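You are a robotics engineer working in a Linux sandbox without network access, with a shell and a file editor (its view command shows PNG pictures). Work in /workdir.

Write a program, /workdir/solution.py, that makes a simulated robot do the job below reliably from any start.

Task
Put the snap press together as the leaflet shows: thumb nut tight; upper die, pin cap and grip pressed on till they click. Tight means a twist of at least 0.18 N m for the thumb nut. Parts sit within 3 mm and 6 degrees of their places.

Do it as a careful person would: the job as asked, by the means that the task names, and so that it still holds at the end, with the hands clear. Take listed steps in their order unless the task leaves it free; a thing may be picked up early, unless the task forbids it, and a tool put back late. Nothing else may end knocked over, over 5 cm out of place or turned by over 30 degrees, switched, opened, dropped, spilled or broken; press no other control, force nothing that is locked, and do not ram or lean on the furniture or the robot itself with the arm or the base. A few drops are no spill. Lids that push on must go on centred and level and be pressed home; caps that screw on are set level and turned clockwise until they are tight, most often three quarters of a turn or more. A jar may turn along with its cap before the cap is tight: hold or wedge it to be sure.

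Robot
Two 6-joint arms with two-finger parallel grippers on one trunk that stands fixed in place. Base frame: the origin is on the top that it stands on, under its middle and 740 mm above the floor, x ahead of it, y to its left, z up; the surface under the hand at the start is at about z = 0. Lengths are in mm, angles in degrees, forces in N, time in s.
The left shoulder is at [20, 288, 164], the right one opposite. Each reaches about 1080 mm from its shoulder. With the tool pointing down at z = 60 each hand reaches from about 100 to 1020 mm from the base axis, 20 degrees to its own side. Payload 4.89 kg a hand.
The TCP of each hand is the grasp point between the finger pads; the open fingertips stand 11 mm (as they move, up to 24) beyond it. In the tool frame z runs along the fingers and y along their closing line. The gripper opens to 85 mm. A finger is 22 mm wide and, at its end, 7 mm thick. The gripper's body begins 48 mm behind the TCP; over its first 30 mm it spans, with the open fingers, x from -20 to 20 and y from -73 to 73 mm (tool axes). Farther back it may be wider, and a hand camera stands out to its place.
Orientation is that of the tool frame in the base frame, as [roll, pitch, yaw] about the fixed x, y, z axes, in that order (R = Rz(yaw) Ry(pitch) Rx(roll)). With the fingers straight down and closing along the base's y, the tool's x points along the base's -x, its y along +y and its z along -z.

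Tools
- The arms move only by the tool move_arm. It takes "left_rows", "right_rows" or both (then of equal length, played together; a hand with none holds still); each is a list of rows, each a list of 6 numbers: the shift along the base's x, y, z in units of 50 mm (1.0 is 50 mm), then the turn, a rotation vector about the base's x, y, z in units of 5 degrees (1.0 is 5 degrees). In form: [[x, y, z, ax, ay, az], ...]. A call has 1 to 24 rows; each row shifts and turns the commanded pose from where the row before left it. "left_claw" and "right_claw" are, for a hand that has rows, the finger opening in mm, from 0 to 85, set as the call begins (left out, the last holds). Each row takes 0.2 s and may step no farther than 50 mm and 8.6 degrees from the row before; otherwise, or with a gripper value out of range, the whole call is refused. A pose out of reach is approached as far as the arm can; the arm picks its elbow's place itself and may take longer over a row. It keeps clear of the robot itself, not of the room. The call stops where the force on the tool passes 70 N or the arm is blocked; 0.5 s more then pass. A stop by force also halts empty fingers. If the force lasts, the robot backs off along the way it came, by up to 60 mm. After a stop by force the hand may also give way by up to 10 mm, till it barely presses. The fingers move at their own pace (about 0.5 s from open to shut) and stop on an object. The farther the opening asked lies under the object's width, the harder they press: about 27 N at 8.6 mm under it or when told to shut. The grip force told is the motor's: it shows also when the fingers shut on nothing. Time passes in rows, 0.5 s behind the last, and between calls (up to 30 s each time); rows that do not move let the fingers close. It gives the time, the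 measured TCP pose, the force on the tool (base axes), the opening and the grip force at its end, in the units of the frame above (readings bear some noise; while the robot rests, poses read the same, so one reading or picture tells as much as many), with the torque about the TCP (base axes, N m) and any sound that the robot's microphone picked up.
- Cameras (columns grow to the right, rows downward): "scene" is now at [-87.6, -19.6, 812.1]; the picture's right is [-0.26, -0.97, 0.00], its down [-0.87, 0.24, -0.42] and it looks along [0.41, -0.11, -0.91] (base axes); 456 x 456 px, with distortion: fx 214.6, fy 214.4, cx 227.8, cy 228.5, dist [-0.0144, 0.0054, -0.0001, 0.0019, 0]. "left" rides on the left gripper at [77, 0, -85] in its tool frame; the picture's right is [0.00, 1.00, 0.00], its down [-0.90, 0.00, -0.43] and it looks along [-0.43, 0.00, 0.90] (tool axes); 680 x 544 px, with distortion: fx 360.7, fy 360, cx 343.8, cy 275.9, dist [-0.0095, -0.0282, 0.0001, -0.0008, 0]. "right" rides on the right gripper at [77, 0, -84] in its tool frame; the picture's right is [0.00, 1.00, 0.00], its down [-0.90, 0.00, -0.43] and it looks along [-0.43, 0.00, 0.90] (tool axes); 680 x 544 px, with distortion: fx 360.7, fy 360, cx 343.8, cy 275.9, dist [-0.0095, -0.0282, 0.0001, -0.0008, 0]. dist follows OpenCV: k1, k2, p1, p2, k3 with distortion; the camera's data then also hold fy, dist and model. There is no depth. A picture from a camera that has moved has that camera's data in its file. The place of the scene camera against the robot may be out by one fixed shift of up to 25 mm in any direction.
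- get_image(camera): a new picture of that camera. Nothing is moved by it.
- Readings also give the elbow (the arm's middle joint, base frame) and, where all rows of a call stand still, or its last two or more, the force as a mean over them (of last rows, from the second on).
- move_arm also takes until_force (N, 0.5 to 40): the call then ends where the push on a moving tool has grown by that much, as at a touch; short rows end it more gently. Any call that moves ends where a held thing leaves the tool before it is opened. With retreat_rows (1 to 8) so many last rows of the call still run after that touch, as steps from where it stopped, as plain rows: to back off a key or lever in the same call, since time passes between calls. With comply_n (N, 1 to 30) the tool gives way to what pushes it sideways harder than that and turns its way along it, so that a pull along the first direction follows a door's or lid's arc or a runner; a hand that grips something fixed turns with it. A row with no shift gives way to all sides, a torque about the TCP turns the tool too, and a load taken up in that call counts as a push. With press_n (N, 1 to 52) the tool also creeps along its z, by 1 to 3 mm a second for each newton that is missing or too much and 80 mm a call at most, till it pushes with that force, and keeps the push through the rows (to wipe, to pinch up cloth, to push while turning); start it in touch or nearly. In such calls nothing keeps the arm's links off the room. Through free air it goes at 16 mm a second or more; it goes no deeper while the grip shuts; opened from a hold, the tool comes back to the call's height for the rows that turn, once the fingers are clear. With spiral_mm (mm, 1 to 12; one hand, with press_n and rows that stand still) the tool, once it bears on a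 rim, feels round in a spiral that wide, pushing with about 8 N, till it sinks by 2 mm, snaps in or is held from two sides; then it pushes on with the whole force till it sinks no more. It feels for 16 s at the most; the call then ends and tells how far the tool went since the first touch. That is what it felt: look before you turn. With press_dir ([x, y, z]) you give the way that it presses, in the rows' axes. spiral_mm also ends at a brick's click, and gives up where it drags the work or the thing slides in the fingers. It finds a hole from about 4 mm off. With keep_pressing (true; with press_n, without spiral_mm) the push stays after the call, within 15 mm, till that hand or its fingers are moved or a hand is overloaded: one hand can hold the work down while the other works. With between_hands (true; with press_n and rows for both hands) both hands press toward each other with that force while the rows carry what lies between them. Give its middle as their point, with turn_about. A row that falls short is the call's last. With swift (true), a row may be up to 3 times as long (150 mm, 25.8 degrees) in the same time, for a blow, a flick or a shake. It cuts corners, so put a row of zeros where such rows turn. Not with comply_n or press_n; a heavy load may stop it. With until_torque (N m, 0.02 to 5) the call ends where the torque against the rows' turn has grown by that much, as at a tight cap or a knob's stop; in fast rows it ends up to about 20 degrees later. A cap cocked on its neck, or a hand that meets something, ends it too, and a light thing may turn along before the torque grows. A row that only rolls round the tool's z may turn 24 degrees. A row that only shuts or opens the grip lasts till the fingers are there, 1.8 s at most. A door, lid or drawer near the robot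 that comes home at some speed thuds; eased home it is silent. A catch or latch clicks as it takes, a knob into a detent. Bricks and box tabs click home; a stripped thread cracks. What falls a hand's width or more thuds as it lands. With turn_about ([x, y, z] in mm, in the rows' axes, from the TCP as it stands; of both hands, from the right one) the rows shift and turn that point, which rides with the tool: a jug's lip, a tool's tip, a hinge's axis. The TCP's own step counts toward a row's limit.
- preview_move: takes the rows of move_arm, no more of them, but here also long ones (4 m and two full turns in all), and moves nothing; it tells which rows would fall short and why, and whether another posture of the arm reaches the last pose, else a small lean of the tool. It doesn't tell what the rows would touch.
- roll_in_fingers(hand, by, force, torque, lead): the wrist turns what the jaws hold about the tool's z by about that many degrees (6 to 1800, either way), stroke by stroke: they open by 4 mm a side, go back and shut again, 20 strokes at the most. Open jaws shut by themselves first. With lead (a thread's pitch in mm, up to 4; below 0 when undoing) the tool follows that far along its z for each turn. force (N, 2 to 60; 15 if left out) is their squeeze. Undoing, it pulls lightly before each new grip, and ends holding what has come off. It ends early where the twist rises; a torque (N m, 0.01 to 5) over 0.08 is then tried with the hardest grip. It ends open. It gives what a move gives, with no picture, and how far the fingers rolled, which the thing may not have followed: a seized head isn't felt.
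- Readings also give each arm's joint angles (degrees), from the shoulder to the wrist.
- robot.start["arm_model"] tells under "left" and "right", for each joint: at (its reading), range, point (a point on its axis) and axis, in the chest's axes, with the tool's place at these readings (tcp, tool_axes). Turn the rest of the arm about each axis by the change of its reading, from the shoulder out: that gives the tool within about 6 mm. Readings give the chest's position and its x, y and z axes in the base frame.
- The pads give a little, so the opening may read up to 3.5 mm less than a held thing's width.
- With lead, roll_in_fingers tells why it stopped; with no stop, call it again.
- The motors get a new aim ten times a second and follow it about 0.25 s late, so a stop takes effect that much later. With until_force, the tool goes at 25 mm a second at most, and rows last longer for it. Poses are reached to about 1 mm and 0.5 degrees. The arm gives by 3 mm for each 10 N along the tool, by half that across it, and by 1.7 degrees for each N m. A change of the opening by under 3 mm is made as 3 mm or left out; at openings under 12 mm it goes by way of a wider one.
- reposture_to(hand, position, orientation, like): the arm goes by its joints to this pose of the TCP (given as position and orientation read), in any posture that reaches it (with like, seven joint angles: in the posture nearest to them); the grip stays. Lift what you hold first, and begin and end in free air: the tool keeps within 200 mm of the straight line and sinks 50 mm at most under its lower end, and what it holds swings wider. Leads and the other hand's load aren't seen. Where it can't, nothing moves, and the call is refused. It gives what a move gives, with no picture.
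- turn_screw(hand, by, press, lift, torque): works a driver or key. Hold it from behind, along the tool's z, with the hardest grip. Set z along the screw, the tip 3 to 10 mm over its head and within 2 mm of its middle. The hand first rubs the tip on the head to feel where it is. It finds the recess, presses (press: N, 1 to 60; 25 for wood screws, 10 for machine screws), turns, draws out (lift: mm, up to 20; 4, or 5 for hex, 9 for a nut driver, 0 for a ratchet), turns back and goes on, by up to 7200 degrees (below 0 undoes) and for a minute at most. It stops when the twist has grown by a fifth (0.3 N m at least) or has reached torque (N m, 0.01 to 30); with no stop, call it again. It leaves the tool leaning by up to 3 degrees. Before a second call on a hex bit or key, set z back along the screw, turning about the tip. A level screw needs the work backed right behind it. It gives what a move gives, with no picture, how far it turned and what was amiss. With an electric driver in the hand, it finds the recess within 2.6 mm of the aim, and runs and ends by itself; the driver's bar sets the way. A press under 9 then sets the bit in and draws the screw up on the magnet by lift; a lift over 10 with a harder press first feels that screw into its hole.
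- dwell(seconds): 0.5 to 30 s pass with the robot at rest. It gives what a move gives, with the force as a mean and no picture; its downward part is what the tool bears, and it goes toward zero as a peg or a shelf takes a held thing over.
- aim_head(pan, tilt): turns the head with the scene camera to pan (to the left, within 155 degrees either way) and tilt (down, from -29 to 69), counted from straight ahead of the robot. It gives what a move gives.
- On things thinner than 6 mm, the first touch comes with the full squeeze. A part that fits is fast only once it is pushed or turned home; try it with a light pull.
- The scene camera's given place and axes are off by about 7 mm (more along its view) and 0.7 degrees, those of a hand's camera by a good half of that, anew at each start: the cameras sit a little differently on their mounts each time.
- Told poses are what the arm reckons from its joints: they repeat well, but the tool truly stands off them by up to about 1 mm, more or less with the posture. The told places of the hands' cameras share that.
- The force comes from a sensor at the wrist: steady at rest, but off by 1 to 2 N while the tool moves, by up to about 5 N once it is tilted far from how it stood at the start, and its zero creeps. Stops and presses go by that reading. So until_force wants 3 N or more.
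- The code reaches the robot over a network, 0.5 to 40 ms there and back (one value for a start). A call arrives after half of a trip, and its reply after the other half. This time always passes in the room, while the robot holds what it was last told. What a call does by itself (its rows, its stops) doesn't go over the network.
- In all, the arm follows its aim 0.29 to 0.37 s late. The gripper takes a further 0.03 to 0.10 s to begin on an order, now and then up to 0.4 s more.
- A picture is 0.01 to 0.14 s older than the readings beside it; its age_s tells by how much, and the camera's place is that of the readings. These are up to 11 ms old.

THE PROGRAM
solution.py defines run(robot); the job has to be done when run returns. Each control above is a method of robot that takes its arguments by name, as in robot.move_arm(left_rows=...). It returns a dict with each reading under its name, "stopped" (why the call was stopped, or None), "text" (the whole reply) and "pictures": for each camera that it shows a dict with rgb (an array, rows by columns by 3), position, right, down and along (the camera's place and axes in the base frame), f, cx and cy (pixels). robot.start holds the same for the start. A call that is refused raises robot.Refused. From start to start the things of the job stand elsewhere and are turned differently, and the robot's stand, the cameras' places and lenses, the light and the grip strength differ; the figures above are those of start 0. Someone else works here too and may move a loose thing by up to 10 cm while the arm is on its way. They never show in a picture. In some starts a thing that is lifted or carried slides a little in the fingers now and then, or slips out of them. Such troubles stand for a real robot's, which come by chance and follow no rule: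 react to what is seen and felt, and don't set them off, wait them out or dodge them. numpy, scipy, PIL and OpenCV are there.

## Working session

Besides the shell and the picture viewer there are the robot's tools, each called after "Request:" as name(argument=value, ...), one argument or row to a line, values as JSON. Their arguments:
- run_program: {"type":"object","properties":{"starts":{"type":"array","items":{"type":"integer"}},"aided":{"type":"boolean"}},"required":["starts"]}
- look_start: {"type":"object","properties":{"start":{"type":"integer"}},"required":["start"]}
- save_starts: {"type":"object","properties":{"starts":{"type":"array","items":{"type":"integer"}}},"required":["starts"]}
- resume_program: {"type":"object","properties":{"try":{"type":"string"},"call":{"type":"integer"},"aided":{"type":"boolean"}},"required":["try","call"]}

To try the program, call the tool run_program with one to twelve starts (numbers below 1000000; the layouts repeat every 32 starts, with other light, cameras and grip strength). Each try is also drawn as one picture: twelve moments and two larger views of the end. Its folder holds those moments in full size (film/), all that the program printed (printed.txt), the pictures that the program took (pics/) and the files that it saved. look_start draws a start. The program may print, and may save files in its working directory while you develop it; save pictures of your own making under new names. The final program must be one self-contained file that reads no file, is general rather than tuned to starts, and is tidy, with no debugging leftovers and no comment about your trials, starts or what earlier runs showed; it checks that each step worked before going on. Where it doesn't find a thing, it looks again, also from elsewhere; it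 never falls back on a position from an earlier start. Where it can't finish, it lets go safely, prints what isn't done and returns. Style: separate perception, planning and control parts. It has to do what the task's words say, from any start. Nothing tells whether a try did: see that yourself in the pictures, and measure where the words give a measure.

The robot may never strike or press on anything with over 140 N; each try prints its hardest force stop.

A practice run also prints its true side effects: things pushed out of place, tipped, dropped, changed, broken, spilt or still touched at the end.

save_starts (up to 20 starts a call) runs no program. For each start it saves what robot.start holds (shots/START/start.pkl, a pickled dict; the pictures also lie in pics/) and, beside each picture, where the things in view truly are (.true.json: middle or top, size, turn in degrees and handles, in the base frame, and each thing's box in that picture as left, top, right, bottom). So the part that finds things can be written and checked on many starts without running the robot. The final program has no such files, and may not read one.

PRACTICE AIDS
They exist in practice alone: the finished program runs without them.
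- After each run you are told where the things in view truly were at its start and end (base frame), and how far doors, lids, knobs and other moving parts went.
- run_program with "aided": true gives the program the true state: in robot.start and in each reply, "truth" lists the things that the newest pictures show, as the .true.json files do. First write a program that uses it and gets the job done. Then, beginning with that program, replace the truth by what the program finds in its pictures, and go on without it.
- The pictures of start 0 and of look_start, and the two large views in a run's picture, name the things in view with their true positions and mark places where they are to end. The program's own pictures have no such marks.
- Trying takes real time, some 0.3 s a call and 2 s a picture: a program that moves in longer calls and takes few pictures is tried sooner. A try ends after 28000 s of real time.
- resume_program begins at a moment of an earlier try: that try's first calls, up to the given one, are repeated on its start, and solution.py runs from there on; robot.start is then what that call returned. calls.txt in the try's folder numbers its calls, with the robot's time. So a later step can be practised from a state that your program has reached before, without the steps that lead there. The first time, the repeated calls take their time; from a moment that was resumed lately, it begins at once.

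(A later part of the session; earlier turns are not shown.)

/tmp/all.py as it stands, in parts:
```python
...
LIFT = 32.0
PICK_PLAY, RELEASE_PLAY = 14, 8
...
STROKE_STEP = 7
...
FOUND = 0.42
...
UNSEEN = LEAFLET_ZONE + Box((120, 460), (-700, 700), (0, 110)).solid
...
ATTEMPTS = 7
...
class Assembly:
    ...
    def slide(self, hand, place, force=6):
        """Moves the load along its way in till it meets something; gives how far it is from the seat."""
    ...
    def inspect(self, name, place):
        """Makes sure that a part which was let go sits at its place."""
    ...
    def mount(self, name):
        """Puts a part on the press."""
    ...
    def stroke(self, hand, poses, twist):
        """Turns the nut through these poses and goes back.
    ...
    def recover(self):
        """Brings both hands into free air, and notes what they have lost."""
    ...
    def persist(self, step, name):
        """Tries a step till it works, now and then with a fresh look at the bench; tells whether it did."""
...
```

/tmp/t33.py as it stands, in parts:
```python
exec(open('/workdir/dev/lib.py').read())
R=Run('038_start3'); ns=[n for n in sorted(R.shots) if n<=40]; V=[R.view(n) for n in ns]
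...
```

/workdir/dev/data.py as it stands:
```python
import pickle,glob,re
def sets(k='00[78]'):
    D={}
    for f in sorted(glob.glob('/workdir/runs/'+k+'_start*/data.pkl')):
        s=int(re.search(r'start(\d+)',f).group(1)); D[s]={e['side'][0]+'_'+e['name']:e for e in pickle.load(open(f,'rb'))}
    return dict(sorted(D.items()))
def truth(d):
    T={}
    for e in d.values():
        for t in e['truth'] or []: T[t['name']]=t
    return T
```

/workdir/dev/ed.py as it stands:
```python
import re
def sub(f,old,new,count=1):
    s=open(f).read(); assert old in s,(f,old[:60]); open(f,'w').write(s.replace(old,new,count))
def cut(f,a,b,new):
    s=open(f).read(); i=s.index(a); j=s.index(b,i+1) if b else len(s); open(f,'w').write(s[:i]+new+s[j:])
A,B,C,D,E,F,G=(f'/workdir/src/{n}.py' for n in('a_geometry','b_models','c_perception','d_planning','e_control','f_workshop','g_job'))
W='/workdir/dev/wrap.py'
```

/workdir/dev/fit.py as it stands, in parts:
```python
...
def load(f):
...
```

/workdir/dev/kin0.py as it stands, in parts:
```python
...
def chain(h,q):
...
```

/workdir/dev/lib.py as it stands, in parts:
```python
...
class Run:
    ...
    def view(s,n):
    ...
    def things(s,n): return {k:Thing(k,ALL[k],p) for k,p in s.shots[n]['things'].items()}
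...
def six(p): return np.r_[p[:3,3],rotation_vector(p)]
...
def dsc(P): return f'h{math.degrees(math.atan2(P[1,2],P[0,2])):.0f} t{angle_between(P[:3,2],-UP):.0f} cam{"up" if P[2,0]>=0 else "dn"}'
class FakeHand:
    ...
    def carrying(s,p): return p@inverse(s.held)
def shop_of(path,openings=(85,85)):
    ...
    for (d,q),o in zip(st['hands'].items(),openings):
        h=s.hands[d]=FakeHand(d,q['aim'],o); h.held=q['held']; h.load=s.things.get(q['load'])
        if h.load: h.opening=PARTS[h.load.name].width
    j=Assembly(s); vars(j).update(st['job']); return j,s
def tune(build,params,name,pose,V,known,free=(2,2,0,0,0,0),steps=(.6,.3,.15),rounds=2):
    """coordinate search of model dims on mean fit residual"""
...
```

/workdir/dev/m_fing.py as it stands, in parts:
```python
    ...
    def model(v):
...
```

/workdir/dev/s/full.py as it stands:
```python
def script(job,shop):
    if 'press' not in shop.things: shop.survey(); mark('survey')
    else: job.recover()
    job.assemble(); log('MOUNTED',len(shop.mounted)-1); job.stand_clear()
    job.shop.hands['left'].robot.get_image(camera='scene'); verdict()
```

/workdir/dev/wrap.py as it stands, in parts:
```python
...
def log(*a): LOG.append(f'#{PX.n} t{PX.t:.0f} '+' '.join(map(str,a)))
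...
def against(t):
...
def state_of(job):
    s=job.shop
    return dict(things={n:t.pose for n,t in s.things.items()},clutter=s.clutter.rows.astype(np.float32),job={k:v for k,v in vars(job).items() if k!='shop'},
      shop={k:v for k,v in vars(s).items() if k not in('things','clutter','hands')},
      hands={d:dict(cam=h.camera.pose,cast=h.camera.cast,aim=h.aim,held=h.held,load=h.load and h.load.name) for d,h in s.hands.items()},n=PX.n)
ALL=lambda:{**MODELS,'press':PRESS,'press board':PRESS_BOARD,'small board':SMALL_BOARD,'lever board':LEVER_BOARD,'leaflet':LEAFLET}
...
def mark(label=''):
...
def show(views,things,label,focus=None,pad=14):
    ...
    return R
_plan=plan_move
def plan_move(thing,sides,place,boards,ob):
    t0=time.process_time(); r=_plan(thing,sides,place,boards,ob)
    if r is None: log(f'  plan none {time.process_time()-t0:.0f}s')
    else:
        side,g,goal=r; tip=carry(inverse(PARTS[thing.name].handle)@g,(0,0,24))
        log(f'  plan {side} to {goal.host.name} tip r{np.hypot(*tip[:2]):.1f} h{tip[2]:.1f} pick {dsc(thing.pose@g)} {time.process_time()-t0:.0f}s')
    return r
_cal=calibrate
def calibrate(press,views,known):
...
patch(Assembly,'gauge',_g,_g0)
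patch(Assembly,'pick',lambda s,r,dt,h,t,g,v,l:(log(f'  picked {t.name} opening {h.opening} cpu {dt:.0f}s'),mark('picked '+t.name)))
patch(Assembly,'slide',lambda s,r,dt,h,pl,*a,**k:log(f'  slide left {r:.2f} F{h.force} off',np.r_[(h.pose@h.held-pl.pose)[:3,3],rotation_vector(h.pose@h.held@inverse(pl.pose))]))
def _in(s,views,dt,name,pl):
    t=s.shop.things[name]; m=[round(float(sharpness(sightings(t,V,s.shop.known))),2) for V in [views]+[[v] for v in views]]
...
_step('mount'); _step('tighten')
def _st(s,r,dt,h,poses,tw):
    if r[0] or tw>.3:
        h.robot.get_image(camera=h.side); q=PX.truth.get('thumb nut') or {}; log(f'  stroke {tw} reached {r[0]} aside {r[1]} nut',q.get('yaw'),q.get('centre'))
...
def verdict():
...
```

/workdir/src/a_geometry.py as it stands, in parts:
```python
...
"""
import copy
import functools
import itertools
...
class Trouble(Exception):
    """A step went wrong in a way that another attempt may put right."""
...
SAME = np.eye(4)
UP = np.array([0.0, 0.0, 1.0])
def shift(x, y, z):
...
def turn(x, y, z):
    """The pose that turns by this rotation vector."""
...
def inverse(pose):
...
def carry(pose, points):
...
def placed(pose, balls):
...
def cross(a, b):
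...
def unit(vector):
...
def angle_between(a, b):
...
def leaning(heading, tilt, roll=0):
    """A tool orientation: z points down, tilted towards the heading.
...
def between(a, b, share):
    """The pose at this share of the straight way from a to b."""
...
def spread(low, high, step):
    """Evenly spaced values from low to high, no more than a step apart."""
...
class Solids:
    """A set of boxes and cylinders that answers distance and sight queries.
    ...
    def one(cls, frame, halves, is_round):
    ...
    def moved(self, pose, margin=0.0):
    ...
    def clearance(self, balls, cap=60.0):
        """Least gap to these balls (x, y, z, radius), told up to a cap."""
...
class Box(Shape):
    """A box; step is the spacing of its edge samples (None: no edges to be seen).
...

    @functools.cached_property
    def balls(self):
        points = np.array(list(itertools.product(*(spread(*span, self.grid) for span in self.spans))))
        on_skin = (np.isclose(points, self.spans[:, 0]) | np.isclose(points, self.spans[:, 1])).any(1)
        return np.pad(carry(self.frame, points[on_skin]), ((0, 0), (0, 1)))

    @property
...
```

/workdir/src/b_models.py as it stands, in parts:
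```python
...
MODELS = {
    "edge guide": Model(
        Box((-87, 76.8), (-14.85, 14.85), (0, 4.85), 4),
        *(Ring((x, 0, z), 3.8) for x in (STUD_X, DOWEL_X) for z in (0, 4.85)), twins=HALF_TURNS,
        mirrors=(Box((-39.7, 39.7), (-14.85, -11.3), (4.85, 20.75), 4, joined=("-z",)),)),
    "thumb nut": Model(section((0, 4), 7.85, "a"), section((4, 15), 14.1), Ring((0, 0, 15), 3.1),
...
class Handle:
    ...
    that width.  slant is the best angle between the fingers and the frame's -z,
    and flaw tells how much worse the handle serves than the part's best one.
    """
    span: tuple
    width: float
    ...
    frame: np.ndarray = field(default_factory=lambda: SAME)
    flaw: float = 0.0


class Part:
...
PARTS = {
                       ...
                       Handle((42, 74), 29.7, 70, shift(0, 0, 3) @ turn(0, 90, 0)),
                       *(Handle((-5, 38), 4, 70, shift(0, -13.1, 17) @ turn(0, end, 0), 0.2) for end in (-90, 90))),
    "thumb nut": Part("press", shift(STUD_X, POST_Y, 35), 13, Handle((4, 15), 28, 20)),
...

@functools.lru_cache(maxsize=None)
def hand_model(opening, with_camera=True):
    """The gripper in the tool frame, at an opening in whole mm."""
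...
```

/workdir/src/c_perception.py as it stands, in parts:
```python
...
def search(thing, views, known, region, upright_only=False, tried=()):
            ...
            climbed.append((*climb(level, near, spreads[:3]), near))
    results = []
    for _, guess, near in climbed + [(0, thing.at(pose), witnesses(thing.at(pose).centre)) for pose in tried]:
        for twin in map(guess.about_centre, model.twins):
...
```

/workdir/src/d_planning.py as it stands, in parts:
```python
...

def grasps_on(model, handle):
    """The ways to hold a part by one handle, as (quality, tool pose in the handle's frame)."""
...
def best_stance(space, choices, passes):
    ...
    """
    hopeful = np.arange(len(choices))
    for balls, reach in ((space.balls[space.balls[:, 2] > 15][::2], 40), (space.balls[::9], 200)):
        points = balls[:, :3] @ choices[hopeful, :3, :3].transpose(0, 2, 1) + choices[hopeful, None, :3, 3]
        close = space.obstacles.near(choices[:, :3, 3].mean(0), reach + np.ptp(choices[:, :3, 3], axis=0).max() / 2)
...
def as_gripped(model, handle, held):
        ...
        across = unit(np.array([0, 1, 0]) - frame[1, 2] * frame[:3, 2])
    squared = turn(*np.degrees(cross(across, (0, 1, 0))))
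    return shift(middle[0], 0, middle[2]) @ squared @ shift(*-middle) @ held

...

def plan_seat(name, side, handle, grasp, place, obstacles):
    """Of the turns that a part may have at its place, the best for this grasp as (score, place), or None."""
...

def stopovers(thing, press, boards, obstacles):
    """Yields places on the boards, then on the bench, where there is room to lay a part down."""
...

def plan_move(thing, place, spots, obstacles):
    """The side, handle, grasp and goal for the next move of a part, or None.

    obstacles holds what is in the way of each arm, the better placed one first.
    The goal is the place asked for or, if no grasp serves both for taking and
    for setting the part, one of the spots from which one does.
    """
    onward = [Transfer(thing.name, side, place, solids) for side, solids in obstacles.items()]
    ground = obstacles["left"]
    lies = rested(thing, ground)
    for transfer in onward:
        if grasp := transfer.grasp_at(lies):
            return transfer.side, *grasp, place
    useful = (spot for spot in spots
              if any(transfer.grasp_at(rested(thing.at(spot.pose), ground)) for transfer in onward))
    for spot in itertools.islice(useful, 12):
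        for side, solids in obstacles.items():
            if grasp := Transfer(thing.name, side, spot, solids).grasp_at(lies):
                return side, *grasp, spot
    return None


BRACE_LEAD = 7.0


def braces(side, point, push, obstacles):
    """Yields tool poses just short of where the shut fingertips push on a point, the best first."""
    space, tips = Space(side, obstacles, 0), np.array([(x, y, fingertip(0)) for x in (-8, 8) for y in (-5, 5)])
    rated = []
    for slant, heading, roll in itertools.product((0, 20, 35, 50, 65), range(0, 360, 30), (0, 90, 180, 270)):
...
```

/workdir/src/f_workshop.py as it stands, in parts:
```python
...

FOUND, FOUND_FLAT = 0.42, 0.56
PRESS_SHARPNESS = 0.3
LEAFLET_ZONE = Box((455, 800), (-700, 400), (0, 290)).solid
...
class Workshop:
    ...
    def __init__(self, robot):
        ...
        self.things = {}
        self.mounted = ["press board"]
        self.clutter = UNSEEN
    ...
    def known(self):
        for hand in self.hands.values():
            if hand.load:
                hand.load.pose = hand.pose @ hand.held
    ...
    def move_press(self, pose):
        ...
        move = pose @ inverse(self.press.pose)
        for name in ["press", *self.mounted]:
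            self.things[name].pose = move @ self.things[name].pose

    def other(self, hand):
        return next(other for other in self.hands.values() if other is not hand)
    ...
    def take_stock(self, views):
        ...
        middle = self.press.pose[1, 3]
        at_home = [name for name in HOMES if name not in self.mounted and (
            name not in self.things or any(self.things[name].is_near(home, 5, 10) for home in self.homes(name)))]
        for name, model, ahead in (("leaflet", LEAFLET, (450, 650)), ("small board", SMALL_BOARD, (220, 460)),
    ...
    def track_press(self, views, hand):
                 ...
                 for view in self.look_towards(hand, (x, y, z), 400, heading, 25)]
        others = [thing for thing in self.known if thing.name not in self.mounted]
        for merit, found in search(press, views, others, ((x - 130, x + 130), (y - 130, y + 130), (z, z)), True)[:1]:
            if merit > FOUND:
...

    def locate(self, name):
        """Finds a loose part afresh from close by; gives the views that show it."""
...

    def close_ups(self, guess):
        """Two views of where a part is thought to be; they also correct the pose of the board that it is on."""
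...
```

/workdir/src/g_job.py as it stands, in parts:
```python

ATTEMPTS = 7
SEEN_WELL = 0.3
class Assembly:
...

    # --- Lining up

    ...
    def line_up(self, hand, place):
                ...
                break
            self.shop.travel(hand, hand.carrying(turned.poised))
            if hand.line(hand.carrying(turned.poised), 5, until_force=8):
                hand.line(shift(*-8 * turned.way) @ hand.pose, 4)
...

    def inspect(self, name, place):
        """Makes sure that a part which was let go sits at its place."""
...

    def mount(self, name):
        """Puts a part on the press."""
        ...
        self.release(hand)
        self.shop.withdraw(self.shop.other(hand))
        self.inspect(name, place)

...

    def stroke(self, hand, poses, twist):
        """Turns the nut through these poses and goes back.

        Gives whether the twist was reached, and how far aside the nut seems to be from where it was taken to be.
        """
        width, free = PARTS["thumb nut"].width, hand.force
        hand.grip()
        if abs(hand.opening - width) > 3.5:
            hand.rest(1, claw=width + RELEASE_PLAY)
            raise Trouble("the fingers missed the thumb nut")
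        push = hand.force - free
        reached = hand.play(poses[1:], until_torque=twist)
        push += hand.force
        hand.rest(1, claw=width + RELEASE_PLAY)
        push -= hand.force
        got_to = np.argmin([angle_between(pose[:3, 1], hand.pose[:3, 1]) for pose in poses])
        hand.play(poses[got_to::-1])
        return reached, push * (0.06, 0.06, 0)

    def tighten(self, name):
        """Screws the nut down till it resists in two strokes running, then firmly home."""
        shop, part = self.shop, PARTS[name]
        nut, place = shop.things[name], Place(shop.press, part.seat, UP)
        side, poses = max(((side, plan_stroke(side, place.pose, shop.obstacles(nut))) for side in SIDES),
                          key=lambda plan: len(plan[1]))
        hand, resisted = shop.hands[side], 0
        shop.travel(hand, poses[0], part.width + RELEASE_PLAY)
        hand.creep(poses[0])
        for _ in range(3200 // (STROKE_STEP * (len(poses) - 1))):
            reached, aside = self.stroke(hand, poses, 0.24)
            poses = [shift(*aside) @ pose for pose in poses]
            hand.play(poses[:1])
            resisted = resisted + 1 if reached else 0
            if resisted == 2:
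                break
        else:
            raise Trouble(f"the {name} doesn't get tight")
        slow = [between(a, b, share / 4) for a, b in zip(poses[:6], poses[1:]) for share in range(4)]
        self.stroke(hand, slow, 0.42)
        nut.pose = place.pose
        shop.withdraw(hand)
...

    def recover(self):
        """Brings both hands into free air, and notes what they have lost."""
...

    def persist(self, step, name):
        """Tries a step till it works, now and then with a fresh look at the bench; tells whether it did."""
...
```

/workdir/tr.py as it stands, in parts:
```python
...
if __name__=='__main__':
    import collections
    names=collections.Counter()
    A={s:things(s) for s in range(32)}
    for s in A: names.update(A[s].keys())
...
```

```bash
cd /workdir; python3 - <<'EOF'
exec(open('/workdir/dev/ed.py').read())
sub(F,'FOUND, FOUND_FLAT = 0.42, 0.56\n','FOUND, SURE = 0.42, 0.55\n')
cut(F,'    def locate(','    def close_ups(','''    def is_at_home(self, thing):
        return any(thing.is_near(home, 5, 10) for home in self.homes(thing.name))

    def finds(self, name):
        """Yields (merit, thing, views) for what looks like a part from close by; stops when one is sure."""
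        seen = []
        for guess in self.guesses(name, seen):
            for again in (False, True):
                views = self.close_ups(guess)
                seen += views
                if len(views) < 2:
                    break
                region = [(middle - reach, middle + reach) for middle, reach in zip(guess.centre, (20, 20, 12))]
                merit, guess = search(guess, views, self.known, region, tried=[guess.pose, *self.homes(name)])[0]
                if merit < 0.3:
                    break
                yield merit, guess, views
                if merit > (FOUND if self.is_at_home(guess) or (again and guess.model.is_round) else SURE):
                    return

    def locate(self, name):
        """Finds a loose part afresh; gives the views that show it."""
        for merit, thing, views in by_score(self.finds(name), 1):
            if merit > FOUND:
                self.things[name] = thing
                return views
        raise Trouble(f"the {name} is not to be found")

''')
sub(F,'''        at_home = [name for name in HOMES if name not in self.mounted and (
            name not in self.things or any(self.things[name].is_near(home, 5, 10) for home in self.homes(name)))]''',
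'''        at_home = [name for name in HOMES
                   if name not in self.mounted and (name not in self.things or self.is_at_home(self.things[name]))]''')

cut(G,'ATTEMPTS = 7','    # --- Lining up','''ATTEMPTS = 9
SEEN_WELL = 0.3


class Assembly:
    """The steps of the leaflet.

    stances are the tool poses that were tried for the step at hand; when it
    keeps failing, others are planned.
    """

    def __init__(self, shop):
        self.shop = shop
        self.clicked = set()
        self.stances, self.shunned = [], Solids()

    # --- Places

    def braces(self, helper, name, place, obstacles):
        back, point = BACKS[name]
        return braces(helper.side, carry(self.shop.things[back].pose, point), -place.way, obstacles)

    def place_of(self, name):
        """Where a part is to be let go; for the nut that is the start of the thread."""
        shop, part = self.shop, PARTS[name]
        seat = part.seat @ shift(0, 0, THREAD_LENGTH * (name == "thumb nut"))
        place = Place(shop.things[part.host], seat, seat[:3, 2] * part.lead)
        if name not in BACKS:
            return place
        return replace(place, helpers={
            shop.other(helper).side: arm_solids(helper.side, brace, 0).moved(SAME, -14)
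            for helper in shop.hands.values()
            for brace in itertools.islice(self.braces(helper, name, place, shop.obstacles()), 1)})

    def suited(self, hand, place):
        """A place as turned to suit the way the load is held, or None if there is no such turn."""
        obstacles = self.shop.lasting_obstacles(hand, hand.load).moved(SAME, 1)
        for shunned in (self.shunned, Solids()):
            if setting := plan_seat(hand.load.name, hand.side, hand.handle, inverse(hand.held), place,
                                    obstacles + shunned):
                return setting[1]
        return None

    def next_move(self, thing, place):
        shop = self.shop
        near = shop.nearest_hand(thing.centre)
        for shunned in (self.shunned, Solids())[not len(self.shunned.rows):]:
            obstacles = {hand.side: shop.lasting_obstacles(hand, thing) + shunned for hand in (near, shop.other(near))}
            if move := plan_move(thing, place, shop.stopovers(thing), obstacles):
                return move
        raise Trouble(f"there is no way to take the {thing.name}")

    def sits(self, name, place):
        thing = self.shop.things[name]
        if name == "thumb nut" and thing.is_near(place.pose @ shift(0, 0, -THREAD_LENGTH * 0.7), 3, 6):
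            return True
        return thing.is_near(place.pose, 3, 6) and (name not in BACKS or name in self.clicked)

    # --- Taking parts and letting them go

    def pick(self, hand, thing, handle, grasp, views, lift):
        shop = self.shop
        self.stances.append(thing.pose @ grasp)
        shop.travel(hand, thing.pose @ grasp, handle.width + PICK_PLAY)
        for _ in range(2):
            views.append(shop.look(hand))
            if not follow_up(thing, views, shop.known):
                raise Trouble(f"the {thing.name} has been moved")
            hand.creep(thing.pose @ grasp)
            hand.settle(thing.pose @ grasp)
        hand.grip()
        hand.load, hand.handle = thing, handle
        hand.held = as_gripped(thing.model, handle, inverse(hand.pose) @ thing.pose)
        if not hand.holds or hand.line(shift(*lift) @ hand.pose, 5, until_force=12):
            self.release(hand)
            raise Trouble(f"the {thing.name} didn't come with the fingers")

    def release(self, hand):
        thing = hand.load
        thing.pose = hand.pose @ hand.held
        hand.load = None
        hand.rest(1, claw=max(hand.opening, hand.handle.width) + RELEASE_PLAY)
        self.shop.withdraw(hand)

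    def lay_down(self, hand, spots=()):
        """Puts the load down at the first of these places, or of any others, that suits the way it is held."""
        spots = itertools.chain(spots, self.shop.stopovers(hand.load))
        for spot in filter(None, (self.suited(hand, spot) for spot in spots)):
            self.stances.append(hand.carrying(spot.poised))
            self.shop.travel(hand, hand.carrying(spot.poised))
            self.slide(hand, spot, 4)
            self.release(hand)
            return
        raise Trouble(f"there is no room to lay the {hand.load.name} down")

    def fetch(self, name, place):
        """Gives a hand that holds a part in a way that suits its place, or None if the part sits there already."""
        shop = self.shop
        for _ in range(5):
            for hand in shop.hands.values():
                if hand.load and hand.load.name == name and self.suited(hand, place):
                    return hand
                if hand.load:
                    self.lay_down(hand)
            views, thing = shop.locate(name), shop.things[name]
            if name == "return spring" and thing.pose[2, 2] < -0.3:
                thing.pose = thing.about_centre(turn(180, 0, 0)).pose
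            if self.sits(name, place):
                return None
            side, handle, grasp, goal = self.next_move(thing, place)
            self.pick(shop.hands[side], thing, handle, grasp, views, place.way_back(thing))
            if goal is not place:
                self.lay_down(shop.hands[side], [goal])
        raise Trouble(f"the {name} can't be taken in a way that suits its place")

''')
sub(G,'''            self.shop.travel(hand, hand.carrying(turned.poised))
            if hand.line''','''            self.stances.append(hand.carrying(turned.poised))
            self.shop.travel(hand, hand.carrying(turned.poised))
            if hand.line''')
cut(G,'    def inspect(','    def mount(','''    def inspect(self, name, pose):
        """Makes sure, from two sides, that a part which was let go has this pose."""
        shop, thing = self.shop, self.shop.things[name]
        views = [shop.look(hand) for hand in shop.hands.values()]
        for hand in (*shop.hands.values(), *shop.hands.values(), None):
            freedoms = [(thing, (2, 2, 2, 1.5, 1.5, 0 if thing.model.is_round else 1.5))]
            fit(sightings(thing, views, shop.known) + sightings(shop.press, views, shop.known),
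                freedoms + [(view, BETWEEN_ARMS) for view in views], (6, 4, 3, 2))
            sights = [view.eye - thing.centre for view in views
                      if sharpness(sightings(thing, [view], shop.known)) > SEEN_WELL]
            if any(20 < angle_between(*pair) < 160 for pair in itertools.combinations(sights, 2)):
                if thing.is_near(pose, 3, 6):
                    return
                break
            if hand:
                views += shop.look_at(hand, thing, [view.eye for view in views], tilts=(70, 50, 30))
        raise Trouble(f"the {name} doesn't sit at its place")

''')
sub(G,'''        self.shop.withdraw(self.shop.other(hand))
        self.inspect(name, place)''','''        self.shop.withdraw(self.shop.other(hand))
        self.inspect(name, place.pose)''')
cut(G,'    def stroke(','    def recover(','''    def stroke(self, hand, poses, twist):
        """Turns the nut through these poses and goes back.

        Gives the angle after which the twist was reached (infinite if it wasn't),
        and how far aside the nut seems to be from where it was taken to be.
        """
        free = hand.force
        hand.grip()
        if abs(hand.opening - KNURL.width) > 3.5:
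            hand.rest(1, claw=KNURL.width + RELEASE_PLAY)
            raise Trouble("the fingers missed the thumb nut")
        push = hand.force - free
        reached = hand.play(poses[1:], until_torque=twist)
        push += hand.force
        hand.rest(1, claw=KNURL.width + RELEASE_PLAY)
        push -= hand.force
        got_to = np.argmin([angle_between(pose[:3, 1], hand.pose[:3, 1]) for pose in poses])
        hand.play(poses[got_to::-1])
        angle = got_to * angle_between(poses[0][:3, 1], poses[1][:3, 1])
        return angle if reached else math.inf, push * (0.06, 0.06, 0)

    def tighten(self, name):
        """Screws the nut down till it resists from the start of a stroke, then firmly home."""
        shop = self.shop
        nut, seat = shop.things[name], shop.press.pose @ PARTS[name].seat
        hand, poses = max(((hand, plan_stroke(hand.side, seat, shop.lasting_obstacles(hand, nut)))
                           for hand in shop.hands.values()), key=lambda plan: len(plan[1]))
        shop.travel(hand, poses[0], KNURL.width + RELEASE_PLAY)
        hand.creep(poses[0])
        resisted = 0
        for _ in range(3200 // (STROKE_STEP * (len(poses) - 1))):
            angle, aside = self.stroke(hand, poses, 0.24)
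            poses = [shift(*aside) @ pose for pose in poses]
            hand.play(poses[:1])
            resisted = resisted + 1 if angle < 40 else 0
            slow = [between(a, b, share / 4) for a, b in zip(poses[:6], poses[1:]) for share in range(4)]
            if resisted and self.stroke(hand, slow, 0.42)[0] < math.inf or resisted == 4:
                nut.pose = seat
                shop.withdraw(hand)
                self.inspect(name, seat)
                return
        raise Trouble(f"the {name} doesn't get tight")

    # --- The whole

''')
cut(G,'    def persist(',None,'''    def empty_hands(self):
        self.recover()
        for hand in self.shop.hands.values():
            if hand.load:
                self.lay_down(hand)

    def review(self):
        """Takes a fresh look at the bench, and strikes the last parts off the list if they no longer sit."""
        shop = self.shop
        self.empty_hands()
        shop.look_round()
        for name in shop.mounted[::-1]:
            try:
                self.inspect(name, shop.things[name].pose)
                return
            except Trouble:
                shop.mounted.remove(name)

    def step(self, name, failures):
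        """Does a step of the leaflet that has failed so many times before."""
        if failures:
            self.recover()
        if failures < 2:
            self.shunned = Solids()
        else:
            self.shunned += solids_behind(self.stances[-1:])
        self.stances = []
        self.mount(name)
        if name == "thumb nut":
            self.tighten(name)
        self.shop.mounted.append(name)

    def assemble(self):
        """Follows the leaflet till it is done or a step keeps failing."""
        failures = collections.Counter()
        for name in iter(self.shop.next_part, None):
            if failures[name] == ATTEMPTS:
                return
            if not attempt(self.step, name, failures[name]):
                failures[name] += 1
                if failures[name] in (3, 6):
                    attempt(self.review)

    def stand_clear(self):
        """Puts down what is still held, and takes the hands away from the press."""
        attempt(self.empty_hands)
        for hand in self.shop.hands.values():
            attempt(self.shop.park, hand)


def attempt(action, *arguments):
    """Tells whether an action went through; if not, prints why."""
    try:
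        action(*arguments)
        return True
    except Exception as trouble:
        print(f"Trouble: {trouble}.")
        return False


def run(robot):
    shop = Workshop(robot)
    job = Assembly(shop)
    if any(attempt(shop.survey) for _ in range(3)):
        job.assemble()
        job.stand_clear()
    left = [name for name in PARTS if name not in shop.mounted]
    print("Not done: " + ", ".join(left) + "." if left else "The snap press is put together.")
''')
sub(G,'''            self.shunned += solids_behind(self.stances[-1:])
        self.stances = []
''','''            self.shunned += Box((-2, 2), (-2, 2), (-132, -128), frame=self.stance).solid
''')
s=open(G).read()
s=re.sub(r'self\.stances\.append\((.*)\)\n',r'self.stance = \1\n',s)
s=s.replace('self.stances, self.shunned = [], Solids()','self.stance, self.shunned = SAME, Solids()')
s=s.replace('''    stances are the tool poses that were tried for the step at hand; when it
    keeps failing, others are planned.''','''    stance is the tool pose that was last tried.  When a step keeps failing,
    the room that the wrist took there is shunned, so that the plan changes.''')
open(G,'w').write(s)
sub(A,'import copy\n','import collections\nimport copy\n')
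sub(F,'self.mounted = ["press board"]','self.mounted = []')
sub(F,'["press", *self.mounted]','["press", "press board", *self.mounted]')
sub(F,'if thing.name not in self.mounted]\n        for merit, found','if thing.name not in ("press board", *self.mounted)]\n        for merit, found')
sub(F,'    def other(self, hand):','''    def next_part(self):
        return next((name for name in PARTS if name not in self.mounted), None)

    def other(self, hand):''')
sub(F,'''        for hand in self.hands.values():
            hand.line(shift(0, 0, 350''','''        self.things, self.clutter = {}, UNSEEN
        for hand in self.hands.values():
            hand.aim = hand.pose
            hand.line(shift(0, 0, 350''')

# ---- dev wrapper
cut(W,'_plan=plan_move','_cal=calibrate','''_plan=plan_move
def plan_move(thing,place,spots,ob):
    t0=time.process_time(); r=_plan(thing,place,spots,ob)
    if r is None: log(f'  plan none {time.process_time()-t0:.0f}s')
    else:
        side,h,g,goal=r; tip=carry(inverse(h.frame)@g,(0,0,24))
        log(f'  plan {side} w{h.width} to {"seat" if goal is place else goal.host.name+str(goal.pose[:3,3])} tip r{np.hypot(*tip[:2]):.1f} h{tip[2]:.1f} pick {dsc(thing.pose@g)} {time.process_time()-t0:.0f}s')
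    return r
''')
sub(W,"held=h.held,load=","held=h.held,handle=h.load and PARTS[h.load.name].handles.index(h.handle),load=")
sub(W,"h.load=s.things.get(q['load'])\n","h.load=s.things.get(q['load'])\n        if h.load: h.handle=PARTS[h.load.name].handles[q.get('handle') or 0]\n    s.mounted=[n for n in s.mounted if n in PARTS]; job.shunned=Solids(st.get('shunned',()))\n")
sub(W,"job={k:v for k,v in vars(job).items() if k!='shop'},","job={k:v for k,v in vars(job).items() if k not in('shop','shunned')},shunned=job.shunned.rows,")
sub(W,"lambda s,r,dt,h,t,g,v,l:","lambda s,r,dt,h,t,*a:")
cut(W,'def _in(','def _st(','''_inspect=Assembly.inspect
def _in(s,name,pose):
    views=[]; old=Workshop.look
    def look(w,h): views.append(old(w,h)); return views[-1]
    Workshop.look=look
    try: _inspect(s,name,pose)
    finally:
        Workshop.look=old; t=s.shop.things[name]; m=[round(float(sharpness(sightings(t,[v],s.shop.known))),2) for v in views]
        log(f'  inspect {m} off {t.centre-t.at(pose).centre}',against(t)); show(views,[t],f'insp',pad=25)
Assembly.inspect=_in
def attempt(action,*a):
    try: action(*a)
    except Trouble as e:
        log('TROUBLE',*a[:1],':',e,'@',[x.name for x in traceback.extract_tb(e.__traceback__) if x.name not in('g','attempt')],*[f'{d[0]}:{h.pose[:3,3]} {dsc(h.pose)} o{h.opening} F{h.force}' for d,h in JOB.shop.hands.items()]); mark('trouble'); FAILS.append(e)
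        if len(FAILS)>=MAXFAIL: raise
        return False
    except Exception as e: log('BUG',*a[:1],traceback.format_exc()[-900:]); mark('bug'); raise
    if action.__name__=='step':
        log('DONE',a[0]); mark(a[0]+' done')
        if a[0]==LAST: raise Trouble('enough')
    return True
FAILS=[]; MAXFAIL=8; LAST=None
''')
sub(W,"if r[0] or tw>.3:","if r[0]<999 or tw>.3:")
open('/workdir/dev/s/full.py','w').write('''def script(job,shop):
    if 'press' not in shop.things: shop.survey(); mark('survey')
    else: job.recover()
    try: job.assemble(); job.stand_clear()
    finally: log('MOUNTED',len(shop.mounted)); job.shop.hands['left'].robot.get_image(camera='scene'); verdict()
''')
sub('/workdir/dev/lib.py',"        if h.load: h.opening=PARTS[h.load.name].width\n","        if h.load: h.handle=PARTS[h.load.name].handles[q.get('handle') or 0]; h.opening=h.handle.width\n    s.mounted=[n for n in s.mounted if n in PARTS]\n")
EOF
cat > /tmp/t35.py <<'EOF'
exec(open('/workdir/dev/lib.py').read())
def plan(job,shop,name):
    t=time.time(); th=shop.things[name]; pl=job.place_of(name)
    try:
        side,h,g,goal=job.next_move(th,pl); tip=carry(inverse(h.frame)@g,(0,0,24))
        print(f'{name} {th.centre} ax{th.pose[:3,2]}: {side} w{h.width} to {"seat" if goal is pl else goal.host.name+str(goal.pose[:3,3])} tip r{np.hypot(*tip[:2]):.1f} h{tip[2]:.1f} pick {dsc(th.pose@g)} set {dsc(goal.pose@g)} {time.time()-t:.0f}s',flush=True)
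    except Trouble as e: print(name,e,f'{time.time()-t:.0f}s',flush=True)
if __name__=='__main__':
  for f,n in(('038_start0/state47','edge guide'),('038_start4/state46','edge guide'),('038_start1/state40','edge guide'),('038_start7/state275','guide bushing'),('038_start6/state96','thumb nut')):
    plan(*shop_of(f'/workdir/runs/{f}.pkl'),n)
EOF
OMP_NUM_THREADS=1 python3 /tmp/t35.py & OMP_NUM_THREADS=1 python3 /tmp/t33.py | tail -16; wait
```

```text
 [ 356.96 -340.12   36.8 ]]
25 86 [31, 28, 8, 24] 0.5494716 0.35213473 0.612347 [ 367.01 -246.22   19.82] climb 0.6595578 [ 369.52 -247.04    8.97] [ 0.79 -0.05  0.62]
25 266 [31, 28, 8, 24] 0.5069231 0.28801712 0.4812676 [ 367.33 -244.51   32.26] climb 0.55187374 [ 367.37 -246.89   21.05] [-0.84  0.06  0.54]
-25 86 [31, 28, 8, 24] 0.5139121 0.30155405 0.48932552 [ 367.55 -244.43   31.91] climb 0.6128328 [ 369.77 -247.05   14.46] [-0.91  0.06  0.4 ]
-25 266 [31, 28, 8, 24] 0.6085455 0.4766846 0.6840974 [ 367.97 -246.24   16.67] climb 0.72185194 [ 368.23 -246.95   14.46] [ 0.61 -0.04  0.79]
0.5 [480.28 350.96   5.99] [-0.01 -1.   -0.01] [-0.27 -0.01  0.96]
0.49 [480.25 350.94   6.04] [-0.01 -1.   -0.01] [-0.27 -0.01  0.96]
0.49 [480.69 350.88   4.07] [ 0.02  1.   -0.01] [-0.03  0.01  1.  ]
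0.49 [480.66 350.85   4.13] [ 0.01  1.   -0.01] [-0.03  0.01  1.  ]
0.49 [480.66 350.77   4.15] [ 0.02  1.   -0.01] [-0.04  0.01  1.  ]
0.48 [480.42 350.91   5.14] [-0.01 -1.    0.  ] [-0.11  0.    0.99]
0.36 [ 371.76 -244.9    12.32] [ 0.02 -1.   -0.  ] [0.83 0.01 0.56]
0.36 [ 364.87 -246.66   19.44] [-0.02  0.99  0.12] [0.99 0.   0.16]
0.34 [ 365.21 -246.09   18.93] [-0.03  0.99  0.13] [0.99 0.   0.17]
0.34 [348.61 556.85  16.7 ] [-0.04  0.99  0.14] [ 0.24 -0.12  0.96]
10.853360414505005
edge guide there is no way to take the edge guide 128s
edge guide [ 334.89 -308.39   18.05] ax[-0.02 -0.16  0.99]: right w29.7 to seat tip r8.2 h51.4 pick h-100 t11 camdn set h-180 t20 camdn 0s
edge guide [ 346.7  -309.44   19.39] ax[-0.01 -0.01  1.  ]: right w29.7 to seat tip r8.6 h68.1 pick h86 t11 camdn set h0 t10 camdn 0s
guide bushing [204.46 358.36  10.85] ax[-0.98 -0.01  0.18]: left w20 to small board[260.38 287.3   24.85] tip r3.1 h14.8 pick h177 t20 camdn set h90 t10 camdn 14s
thumb nut [227.3  269.73  12.21] ax[-0.68  0.02  0.73]: left w28 to seat tip r6.6 h8.2 pick h112 t14 camup set h-10 t50 camup 7s
```

```bash
cd /workdir; cat > /tmp/t36.py <<'EOF'
exec(open('/workdir/dev/lib.py').read())
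def analyse(job,shop,name,side='right'):
    th=shop.things[name]; ob=shop.lasting_obstacles(shop.hands[side],th); lies=rested(th,ob); print(six(lies),ob.clearance(th.balls))
    for h in PARTS[name].handles:
        sp=Space(side,ob,h.width,PICK_PLAY); R=[]
        for q,hh,ch in grasps(name):
            if hh is h and (lies@ch[0])[2,2]<0.1:
                P=lies@ch[0]; R.append((sp.hand_gap(P,5),q,P,ch[0]))
        for g,q,P,c in by_score(R,4):
            b=placed(P,sp.balls); who=min((t.solids.clearance(b),t.name) for t in shop.known if t is not th)
            print(h.width,h.span,f'gap {g:.1f} up {sp.hand_gap(shift(0,0,LIFT)@P):.1f} q{q:.2f}',dsc(P),'tip',carry(c,(0,0,23)),who,sp.admits_arm(P))
if __name__=='__main__':
    job,shop=shop_of('/workdir/runs/038_start0/state47.pkl'); analyse(job,shop,'edge guide')
    for t in shop.known: print(t.name,t.centre)
EOF
OMP_NUM_THREADS=1 python3 /tmp/t36.py
```

```text
[ 308.93 -363.41   17.59   29.79  -31.56  -88.82] 1.4633640094275255
29.7 (42, 82) gap 1.1 up 26.2 q-0.29 h-3 t39 camdn tip [-88.     0.     1.77] (np.float64(3.844178996816475), 'lever board') False
29.7 (42, 82) gap 1.1 up 26.2 q-0.29 h-3 t39 camup tip [-88.     0.     1.77] (np.float64(3.8441789968164226), 'lever board') False
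29.7 (42, 82) gap 1.1 up 23.4 q-0.35 h13 t40 camdn tip [-87.95  -0.     3.26] (np.float64(3.143780138435247), 'lever board') False
29.7 (42, 82) gap 1.1 up 23.4 q-0.35 h13 t40 camup tip [-87.95  -0.     3.26] (np.float64(3.1437801384353037), 'lever board') False
29.7 (42, 74) gap -2.4 up 14.5 q-0.30 h-3 t39 camup tip [80.   -0.    1.77] (np.float64(-2.3868165622521706), 'lever board') False
29.7 (42, 74) gap -2.4 up 14.5 q-0.30 h-3 t39 camdn tip [80.   -0.    1.77] (np.float64(-2.3868165622521706), 'lever board') False
29.7 (42, 74) gap -2.5 up 14.8 q-0.01 h-3 t39 camup tip [39.   -0.    1.77] (np.float64(-2.511532157696827), 'lever board') False
29.7 (42, 74) gap -2.5 up 14.8 q-0.01 h-3 t39 camdn tip [39.   -0.    1.77] (np.float64(-2.511532157696827), 'lever board') False
4 (-5, 38) gap 3.5 up 4.7 q0.46 h-3 t39 camup tip [ 31.   -13.1   16.38] (np.float64(3.5078581837945895), 'lever board') False
4 (-5, 38) gap 3.5 up 4.7 q0.46 h-3 t39 camdn tip [ 31.   -13.1   16.38] (np.float64(3.5078581837945895), 'lever board') False
4 (-5, 38) gap 3.5 up 6.9 q0.55 h-3 t39 camup tip [ 24.5  -13.1   16.38] (np.float64(3.4880861991509247), 'lever board') False
4 (-5, 38) gap 3.5 up 6.9 q0.55 h-3 t39 camdn tip [ 24.5  -13.1   16.38] (np.float64(3.4880861991509247), 'lever board') False
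press [ 330.08 -109.34  106.65]
press board [ 330.07 -120.34    8.75]
leaflet [ 546.41 -357.66  131.41]
small board [345.49 121.65  14.85]
lever board [ 335.37 -398.93   14.85]
lower die [406.22  77.5   30.45]
ram [404.94 167.49  53.  ]
upper die [286.27  75.81  16.  ]
pivot pin [ 255.67 -328.64   34.45]
press lever [ 410.57 -358.57   28.  ]
lever grip [ 279.07 -502.56   19.39]
guide bushing [332.58 200.29  26.3 ]
return spring [429.32  16.6   10.75]
thumb nut [216.64 119.11   7.46]
pin cap [ 261.76 -420.33   14.85]
edge guide [ 307.65 -358.23   20.92]
```

```bash
cd /workdir; cat > /tmp/t37.py <<'EOF'
exec(open('/workdir/dev/lib.py').read())
def analyse(job,shop,name):
  for side in SIDES:
    th=shop.things[name]; ob=shop.lasting_obstacles(shop.hands[side],th); lies=rested(th,ob); T={}
    for q,h,ch in grasps(name):
        for c in ch:
            P=lies@c
            if P[2,2]<0.1:
                sp=Space(side,ob,h.width,PICK_PLAY); k=(h.width,dsc(P))
                if k in T and T[k][0]>1.5: continue
                g=min(sp.hand_gap(P,5),sp.hand_gap(shift(0,0,LIFT)@P,5))
                if g>T.get(k,(0,))[0]:
                    j=arm_joints(side,P); jl=arm_joints(side,P,30)
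                    T[k]=(g,f'q{q:.2f} tip{carry(c,(0,0,23))} j{jl} gap {j is not None and sp.arm_gap(j):.0f}')
    for k,v in sorted(T.items()): print(side,k,f'{v[0]:.1f}',v[1])
if __name__=='__main__':
    job,shop=shop_of('/workdir/runs/038_start0/state47.pkl'); analyse(job,shop,'edge guide')
EOF
OMP_NUM_THREADS=1 python3 /tmp/t37.py | grep -v camdn
```

```text
left (4, 'h50 t53 camup') 1.6 q-0.05 tip[ 20.82 -13.1   20.36] jNone gap 0
right (4, 'h-19 t40 camup') 2.2 q0.37 tip[  5.11 -13.1   16.39] jNone gap 0
right (4, 'h-3 t39 camup') 2.3 q0.75 tip[  5.   -13.1   14.88] jNone gap 0
right (4, 'h-33 t43 camup') 2.1 q-0.09 tip[ 17.7  -13.1   17.83] jNone gap 0
right (4, 'h-45 t48 camup') 2.1 q-0.35 tip[ 29.56 -13.1   19.49] j[ 17.54  56.92 175.69 259.17 131.31 -69.04] gap 0
right (4, 'h13 t40 camup') 2.2 q0.53 tip[ -1.61 -13.1   16.39] jNone gap 0
right (4, 'h27 t43 camup') 2.1 q0.27 tip[ -1.2  -13.1   17.83] jNone gap 0
right (4, 'h40 t48 camup') 2.1 q0.07 tip[ -6.56 -13.1   19.49] jNone gap 0
right (4, 'h50 t53 camup') 1.5 q0.03 tip[  1.32 -13.1   20.36] j[-123.32  -75.85  166.48   37.51   84.85  -47.8 ] gap 0
right (29.7, 'h-3 t39 camup') 1.1 q-0.29 tip[-88.     0.     1.77] j[ 11.1   72.9  178.36 289.36  98.83 -79.2 ] gap 0
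right (29.7, 'h13 t40 camup') 1.1 q-0.35 tip[-87.95  -0.     3.26] jNone gap 0
```

```bash
cd /workdir; python3 - <<'EOF'
exec(open('/workdir/dev/ed.py').read())
sub(B,'''    and flaw tells how much worse the handle serves than the part's best one.
''','''    and flaw tells how much worse the handle serves than the part's best one.
    skews are the turns about z with which it may be taken, for the pads to undo.
''')
sub(B,'    flaw: float = 0.0\n','    flaw: float = 0.0\n    skews: tuple = (0,)\n')
sub(B,'''*(Handle((-5, 38), 4, 70, shift(0, -13.1, 17) @ turn(0, end, 0), 0.2) for end in (-90, 90))),''',
'''*(Handle((-5, 38), 4, 70, shift(0, -13.1, 17) @ turn(0, end, 0), 0.2, (0, -15, 15, -30, 30))
                         for end in (-90, 90))),''')
cut(D,'def grasps_on(','@functools.lru_cache(maxsize=None)\ndef spins','''def grasps_on(model, handle, skew):
    """The ways to take a part by one handle, as (quality, tool pose in the handle's frame)."""
    tip, hand = fingertip(handle.width), hand_model(round(handle.width + 4 + abs(skew) / 10)).solids
    first, last = handle.span
    line = np.outer(np.arange(first + 0.25, last, 0.5), UP)
    skin, centre = placed(inverse(handle.frame), model.balls), carry(inverse(handle.frame), model.centre)
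    heights = spread(first - 3, last + 6, max(min(2.5, model.radius / 8), (last - first) / 6))
    found = {}
    for slant, height, depth in itertools.product(range(0, 151, 10), heights, (-3.5, -2, 0, 1.5, 3, 5.5, 8, 11, 15)):
        grasp = shift(0, 0, height) @ leaning(0, slant) @ shift(0, 0, depth - tip)
        across, _, along = carry(inverse(grasp), line).T
        on_pad = (np.abs(across) < 10) & (along < tip - 1) & (along > tip - 30)
        length, skewed = 0.5 * on_pad.sum(), turn(0, 0, skew) @ grasp
        if length >= 4 and hand.clearance(placed(inverse(skewed), skin), 1) > 0:
            inset = np.minimum(10 - np.abs(across[on_pad]), tip - 1 - along[on_pad]).max()
            leverage = 0 if model.is_round else abs(line[on_pad, 2].mean() - centre[2])
            flaws = (handle.flaw + abs(slant - handle.slant) / 120 + abs(skew) / 50
                     + 0.01 * abs(across[on_pad].mean()) + 0.004 * (depth + leverage))
            quality = min(length / min(last - first, 18), 1) + 0.6 * min(inset / 7, 1) - flaws
            found[slant, round(grasp[0, 3]), round(grasp[2, 3])] = quality, skewed
    return found.values()


@dataclass(frozen=True, eq=False)
class Grasp:
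    """A way to hold a part: poses are the tool's on the part, one for each turn that a round part allows."""
    quality: float
    handle: Handle
    poses: np.ndarray


@functools.lru_cache(maxsize=None)
def grasps(name):
    """The ways to hold a part, the best first."""
    model, found = MODELS[name], []
    for handle in PARTS[name].handles:
        for skew, roll in itertools.product(handle.skews, (SAME, turn(0, 0, 180))):
            for quality, hold in grasps_on(model, handle, skew):
                poses = handle.frame @ spins(name) @ hold @ roll
                found += [Grasp(quality, handle, alike) for alike in ([poses] if model.is_round else poses[:, None])]
    return sorted(found, key=lambda grasp: -grasp.quality)


''')
cut(D,'    squared = turn(*np.degrees','    return shift(middle[0]','''    squared = turn(*unit(cross(across, (0, 1, 0))) * angle_between(across, (0, 1, 0)))
''')
cut(D,'def plan_seat(','def stopovers(','''def plan_seat(name, side, handle, held, place, obstacles):
    """Of the turns that a part may have at its place, the best as it is held: (score, place), or None."""
    if side not in place.helpers:
        return None
    seats = place.pose @ (spins(name) if MODELS[name].is_round else SAME[None])
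    way_in = [between(SAME, place.poised @ inverse(place.pose), share) for share in (0.5, 1)]
    space = Space(side, obstacles + place.helpers[side], handle.width, RELEASE_PLAY)
    stance = best_stance(space, seats @ inverse(held), way_in)
    return stance and (stance[0], place.at(seats[stance[1]]))


def takings(name, side, pose, obstacles):
    """A function that gives the best stance for taking a part at this pose with a grasp."""
    spaces = {handle: Space(side, obstacles, handle.width, PICK_PLAY) for handle in PARTS[name].handles}
    return functools.cache(lambda grasp: best_stance(spaces[grasp.handle], pose @ grasp.poses, [shift(0, 0, LIFT)]))


def settings(name, side, place, obstacles):
    """A function that gives the best stance for setting a part at this place with a grasp."""
    return functools.cache(lambda grasp: plan_seat(
        name, side, grasp.handle, as_gripped(MODELS[name], grasp.handle, inverse(grasp.poses[0])), place, obstacles))


def best_grasp(name, first, second):
    """The grasp that is best for two such functions, or None."""
    best, best_score = None, -math.inf
    for grasp in grasps(name):
        if grasp.quality + 1.75 < best_score:
            break
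        if first(grasp) and grasp.quality + first(grasp)[0] + 0.9 > best_score and second(grasp):
            score = grasp.quality + first(grasp)[0] + second(grasp)[0]
            if score > best_score:
                best, best_score = grasp, score
    return best


''')
cut(D,'def plan_move(','BRACE_LEAD = 7.0','''def plan_move(thing, place, spots, obstacles):
    """The side, handle, tool pose on the part and goal for the next move of a part, or None.

    obstacles holds what is in the way of each arm, the better placed one first.
    The goal is the place asked for or, if no grasp serves both for taking and
    for setting the part, one of the spots from which one does.
    """
    name, ground = thing.name, obstacles["left"]
    take = {side: takings(name, side, rested(thing, ground), solids) for side, solids in obstacles.items()}
    mount = {side: settings(name, side, place, solids) for side, solids in obstacles.items()}

    def move(side, grasp, goal):
        return side, grasp.handle, grasp.poses[take[side](grasp)[1]], goal

    def leads_on(spot, side):
        retake = takings(name, side, rested(thing.at(spot.pose), ground), obstacles[side])
        return any(mount[side](grasp) and retake(grasp) for grasp in grasps(name))

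    for side in obstacles:
        if grasp := best_grasp(name, mount[side], take[side]):
            return move(side, grasp, place)
    for spot, side in itertools.product(spots, obstacles):
        grasp = best_grasp(name, take[side], settings(name, side, spot, obstacles[side]))
        if grasp and any(leads_on(spot, other) for other in obstacles):
            return move(side, grasp, spot)
    return None


''')
sub(D,'''    hopeful = np.arange(len(choices))
    for balls, reach in ((space.balls[space.balls[:, 2] > 15][::2], 40), (space.balls[::9], 200)):
''','''    hopeful = np.flatnonzero(choices[:, 2, 3] - TOOL_LENGTH * choices[:, 2, 2] > 60)
    for balls, reach in ((space.balls[space.balls[:, 2] > 15][::2], 40), (space.balls[::9], 200)):
        if not len(hopeful):
            return None
''')
sub(G,'''            if setting := plan_seat(hand.load.name, hand.side, hand.handle, inverse(hand.held), place,
                                    obstacles + shunned):''','''            if setting := plan_seat(hand.load.name, hand.side, hand.handle, hand.held, place, obstacles + shunned):''')
sub(C,'''    results = []
    for _, guess, near in climbed +''','''    elif not upright_only:
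        climbed += [(0, guess.about_centre(turn(*roll * model.length_axis)), near)
                    for _, guess, near in varied(climbed, 2, 1) for roll in (-40, -20, 20, 40)]
    results = []
    for _, guess, near in climbed +''')
sub(A,'''    @functools.cached_property
    def is_round(self):''','''    @functools.cached_property
    def length_axis(self):
        return np.eye(3)[np.ptp(np.vstack(self.hulls), axis=0).argmax()]

    @functools.cached_property
    def is_round(self):''')
EOF
sed -i "s/('038_start6\/state96','thumb nut'))/('038_start6\/state96','thumb nut'),('038_start6\/state446','upper die'))/" /tmp/t35.py
OMP_NUM_THREADS=1 python3 /tmp/t35.py & OMP_NUM_THREADS=1 python3 /tmp/t33.py | tail -11; wait
```

```text
0.5 [480.98 351.12   3.99] [-0.01 -1.    0.01] [-0.28  0.01  0.96]
0.5 [481.39 351.05   1.43] [0.01 1.   0.  ] [ 0.1  -0.    0.99]
0.5 [480.28 350.96   5.99] [-0.01 -1.   -0.01] [-0.27 -0.01  0.96]
0.49 [480.25 350.94   6.04] [-0.01 -1.   -0.01] [-0.27 -0.01  0.96]
0.49 [480.69 350.88   4.07] [ 0.02  1.   -0.01] [-0.03  0.01  1.  ]
0.49 [480.66 350.85   4.13] [ 0.01  1.   -0.01] [-0.03  0.01  1.  ]
0.49 [480.66 350.77   4.15] [ 0.02  1.   -0.01] [-0.04  0.01  1.  ]
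0.48 [480.42 350.91   5.14] [-0.01 -1.    0.  ] [-0.11  0.    0.99]
0.48 [480.83 350.95   3.55] [-0.02 -1.    0.01] [0.   0.01 1.  ]
0.43 [478.97 350.66   8.25] [-0.    1.    0.02] [-0.41 -0.01  0.91]
13.020105123519897
edge guide [ 307.65 -358.23   20.92] ax[-0.63  0.03  0.78]: right w4 to press[ 419.39 -605.57    1.5 ] tip r0.1 h37.6 pick h-82 t41 camdn set h-121 t48 camdn 48s
edge guide [ 334.89 -308.39   18.05] ax[-0.02 -0.16  0.99]: right w29.7 to seat tip r8.2 h51.4 pick h-100 t11 camdn set h-180 t20 camdn 0s
edge guide [ 346.7  -309.44   19.39] ax[-0.01 -0.01  1.  ]: right w29.7 to seat tip r8.6 h68.1 pick h86 t11 camdn set h0 t10 camdn 0s
guide bushing [204.46 358.36  10.85] ax[-0.98 -0.01  0.18]: left w20 to small board[260.38 287.3   24.85] tip r3.1 h14.8 pick h177 t20 camdn set h90 t10 camdn 7s
thumb nut [227.3  269.73  12.21] ax[-0.68  0.02  0.73]: left w28 to seat tip r6.6 h8.2 pick h112 t14 camup set h-10 t50 camup 10s
upper die [269.36 179.86  16.  ] ax[-0.  0. -1.]: left w14 to small board[254.11 220.98  16.45] tip r0.0 h6.2 pick h160 t50 camup set h23 t136 camup 34s
```

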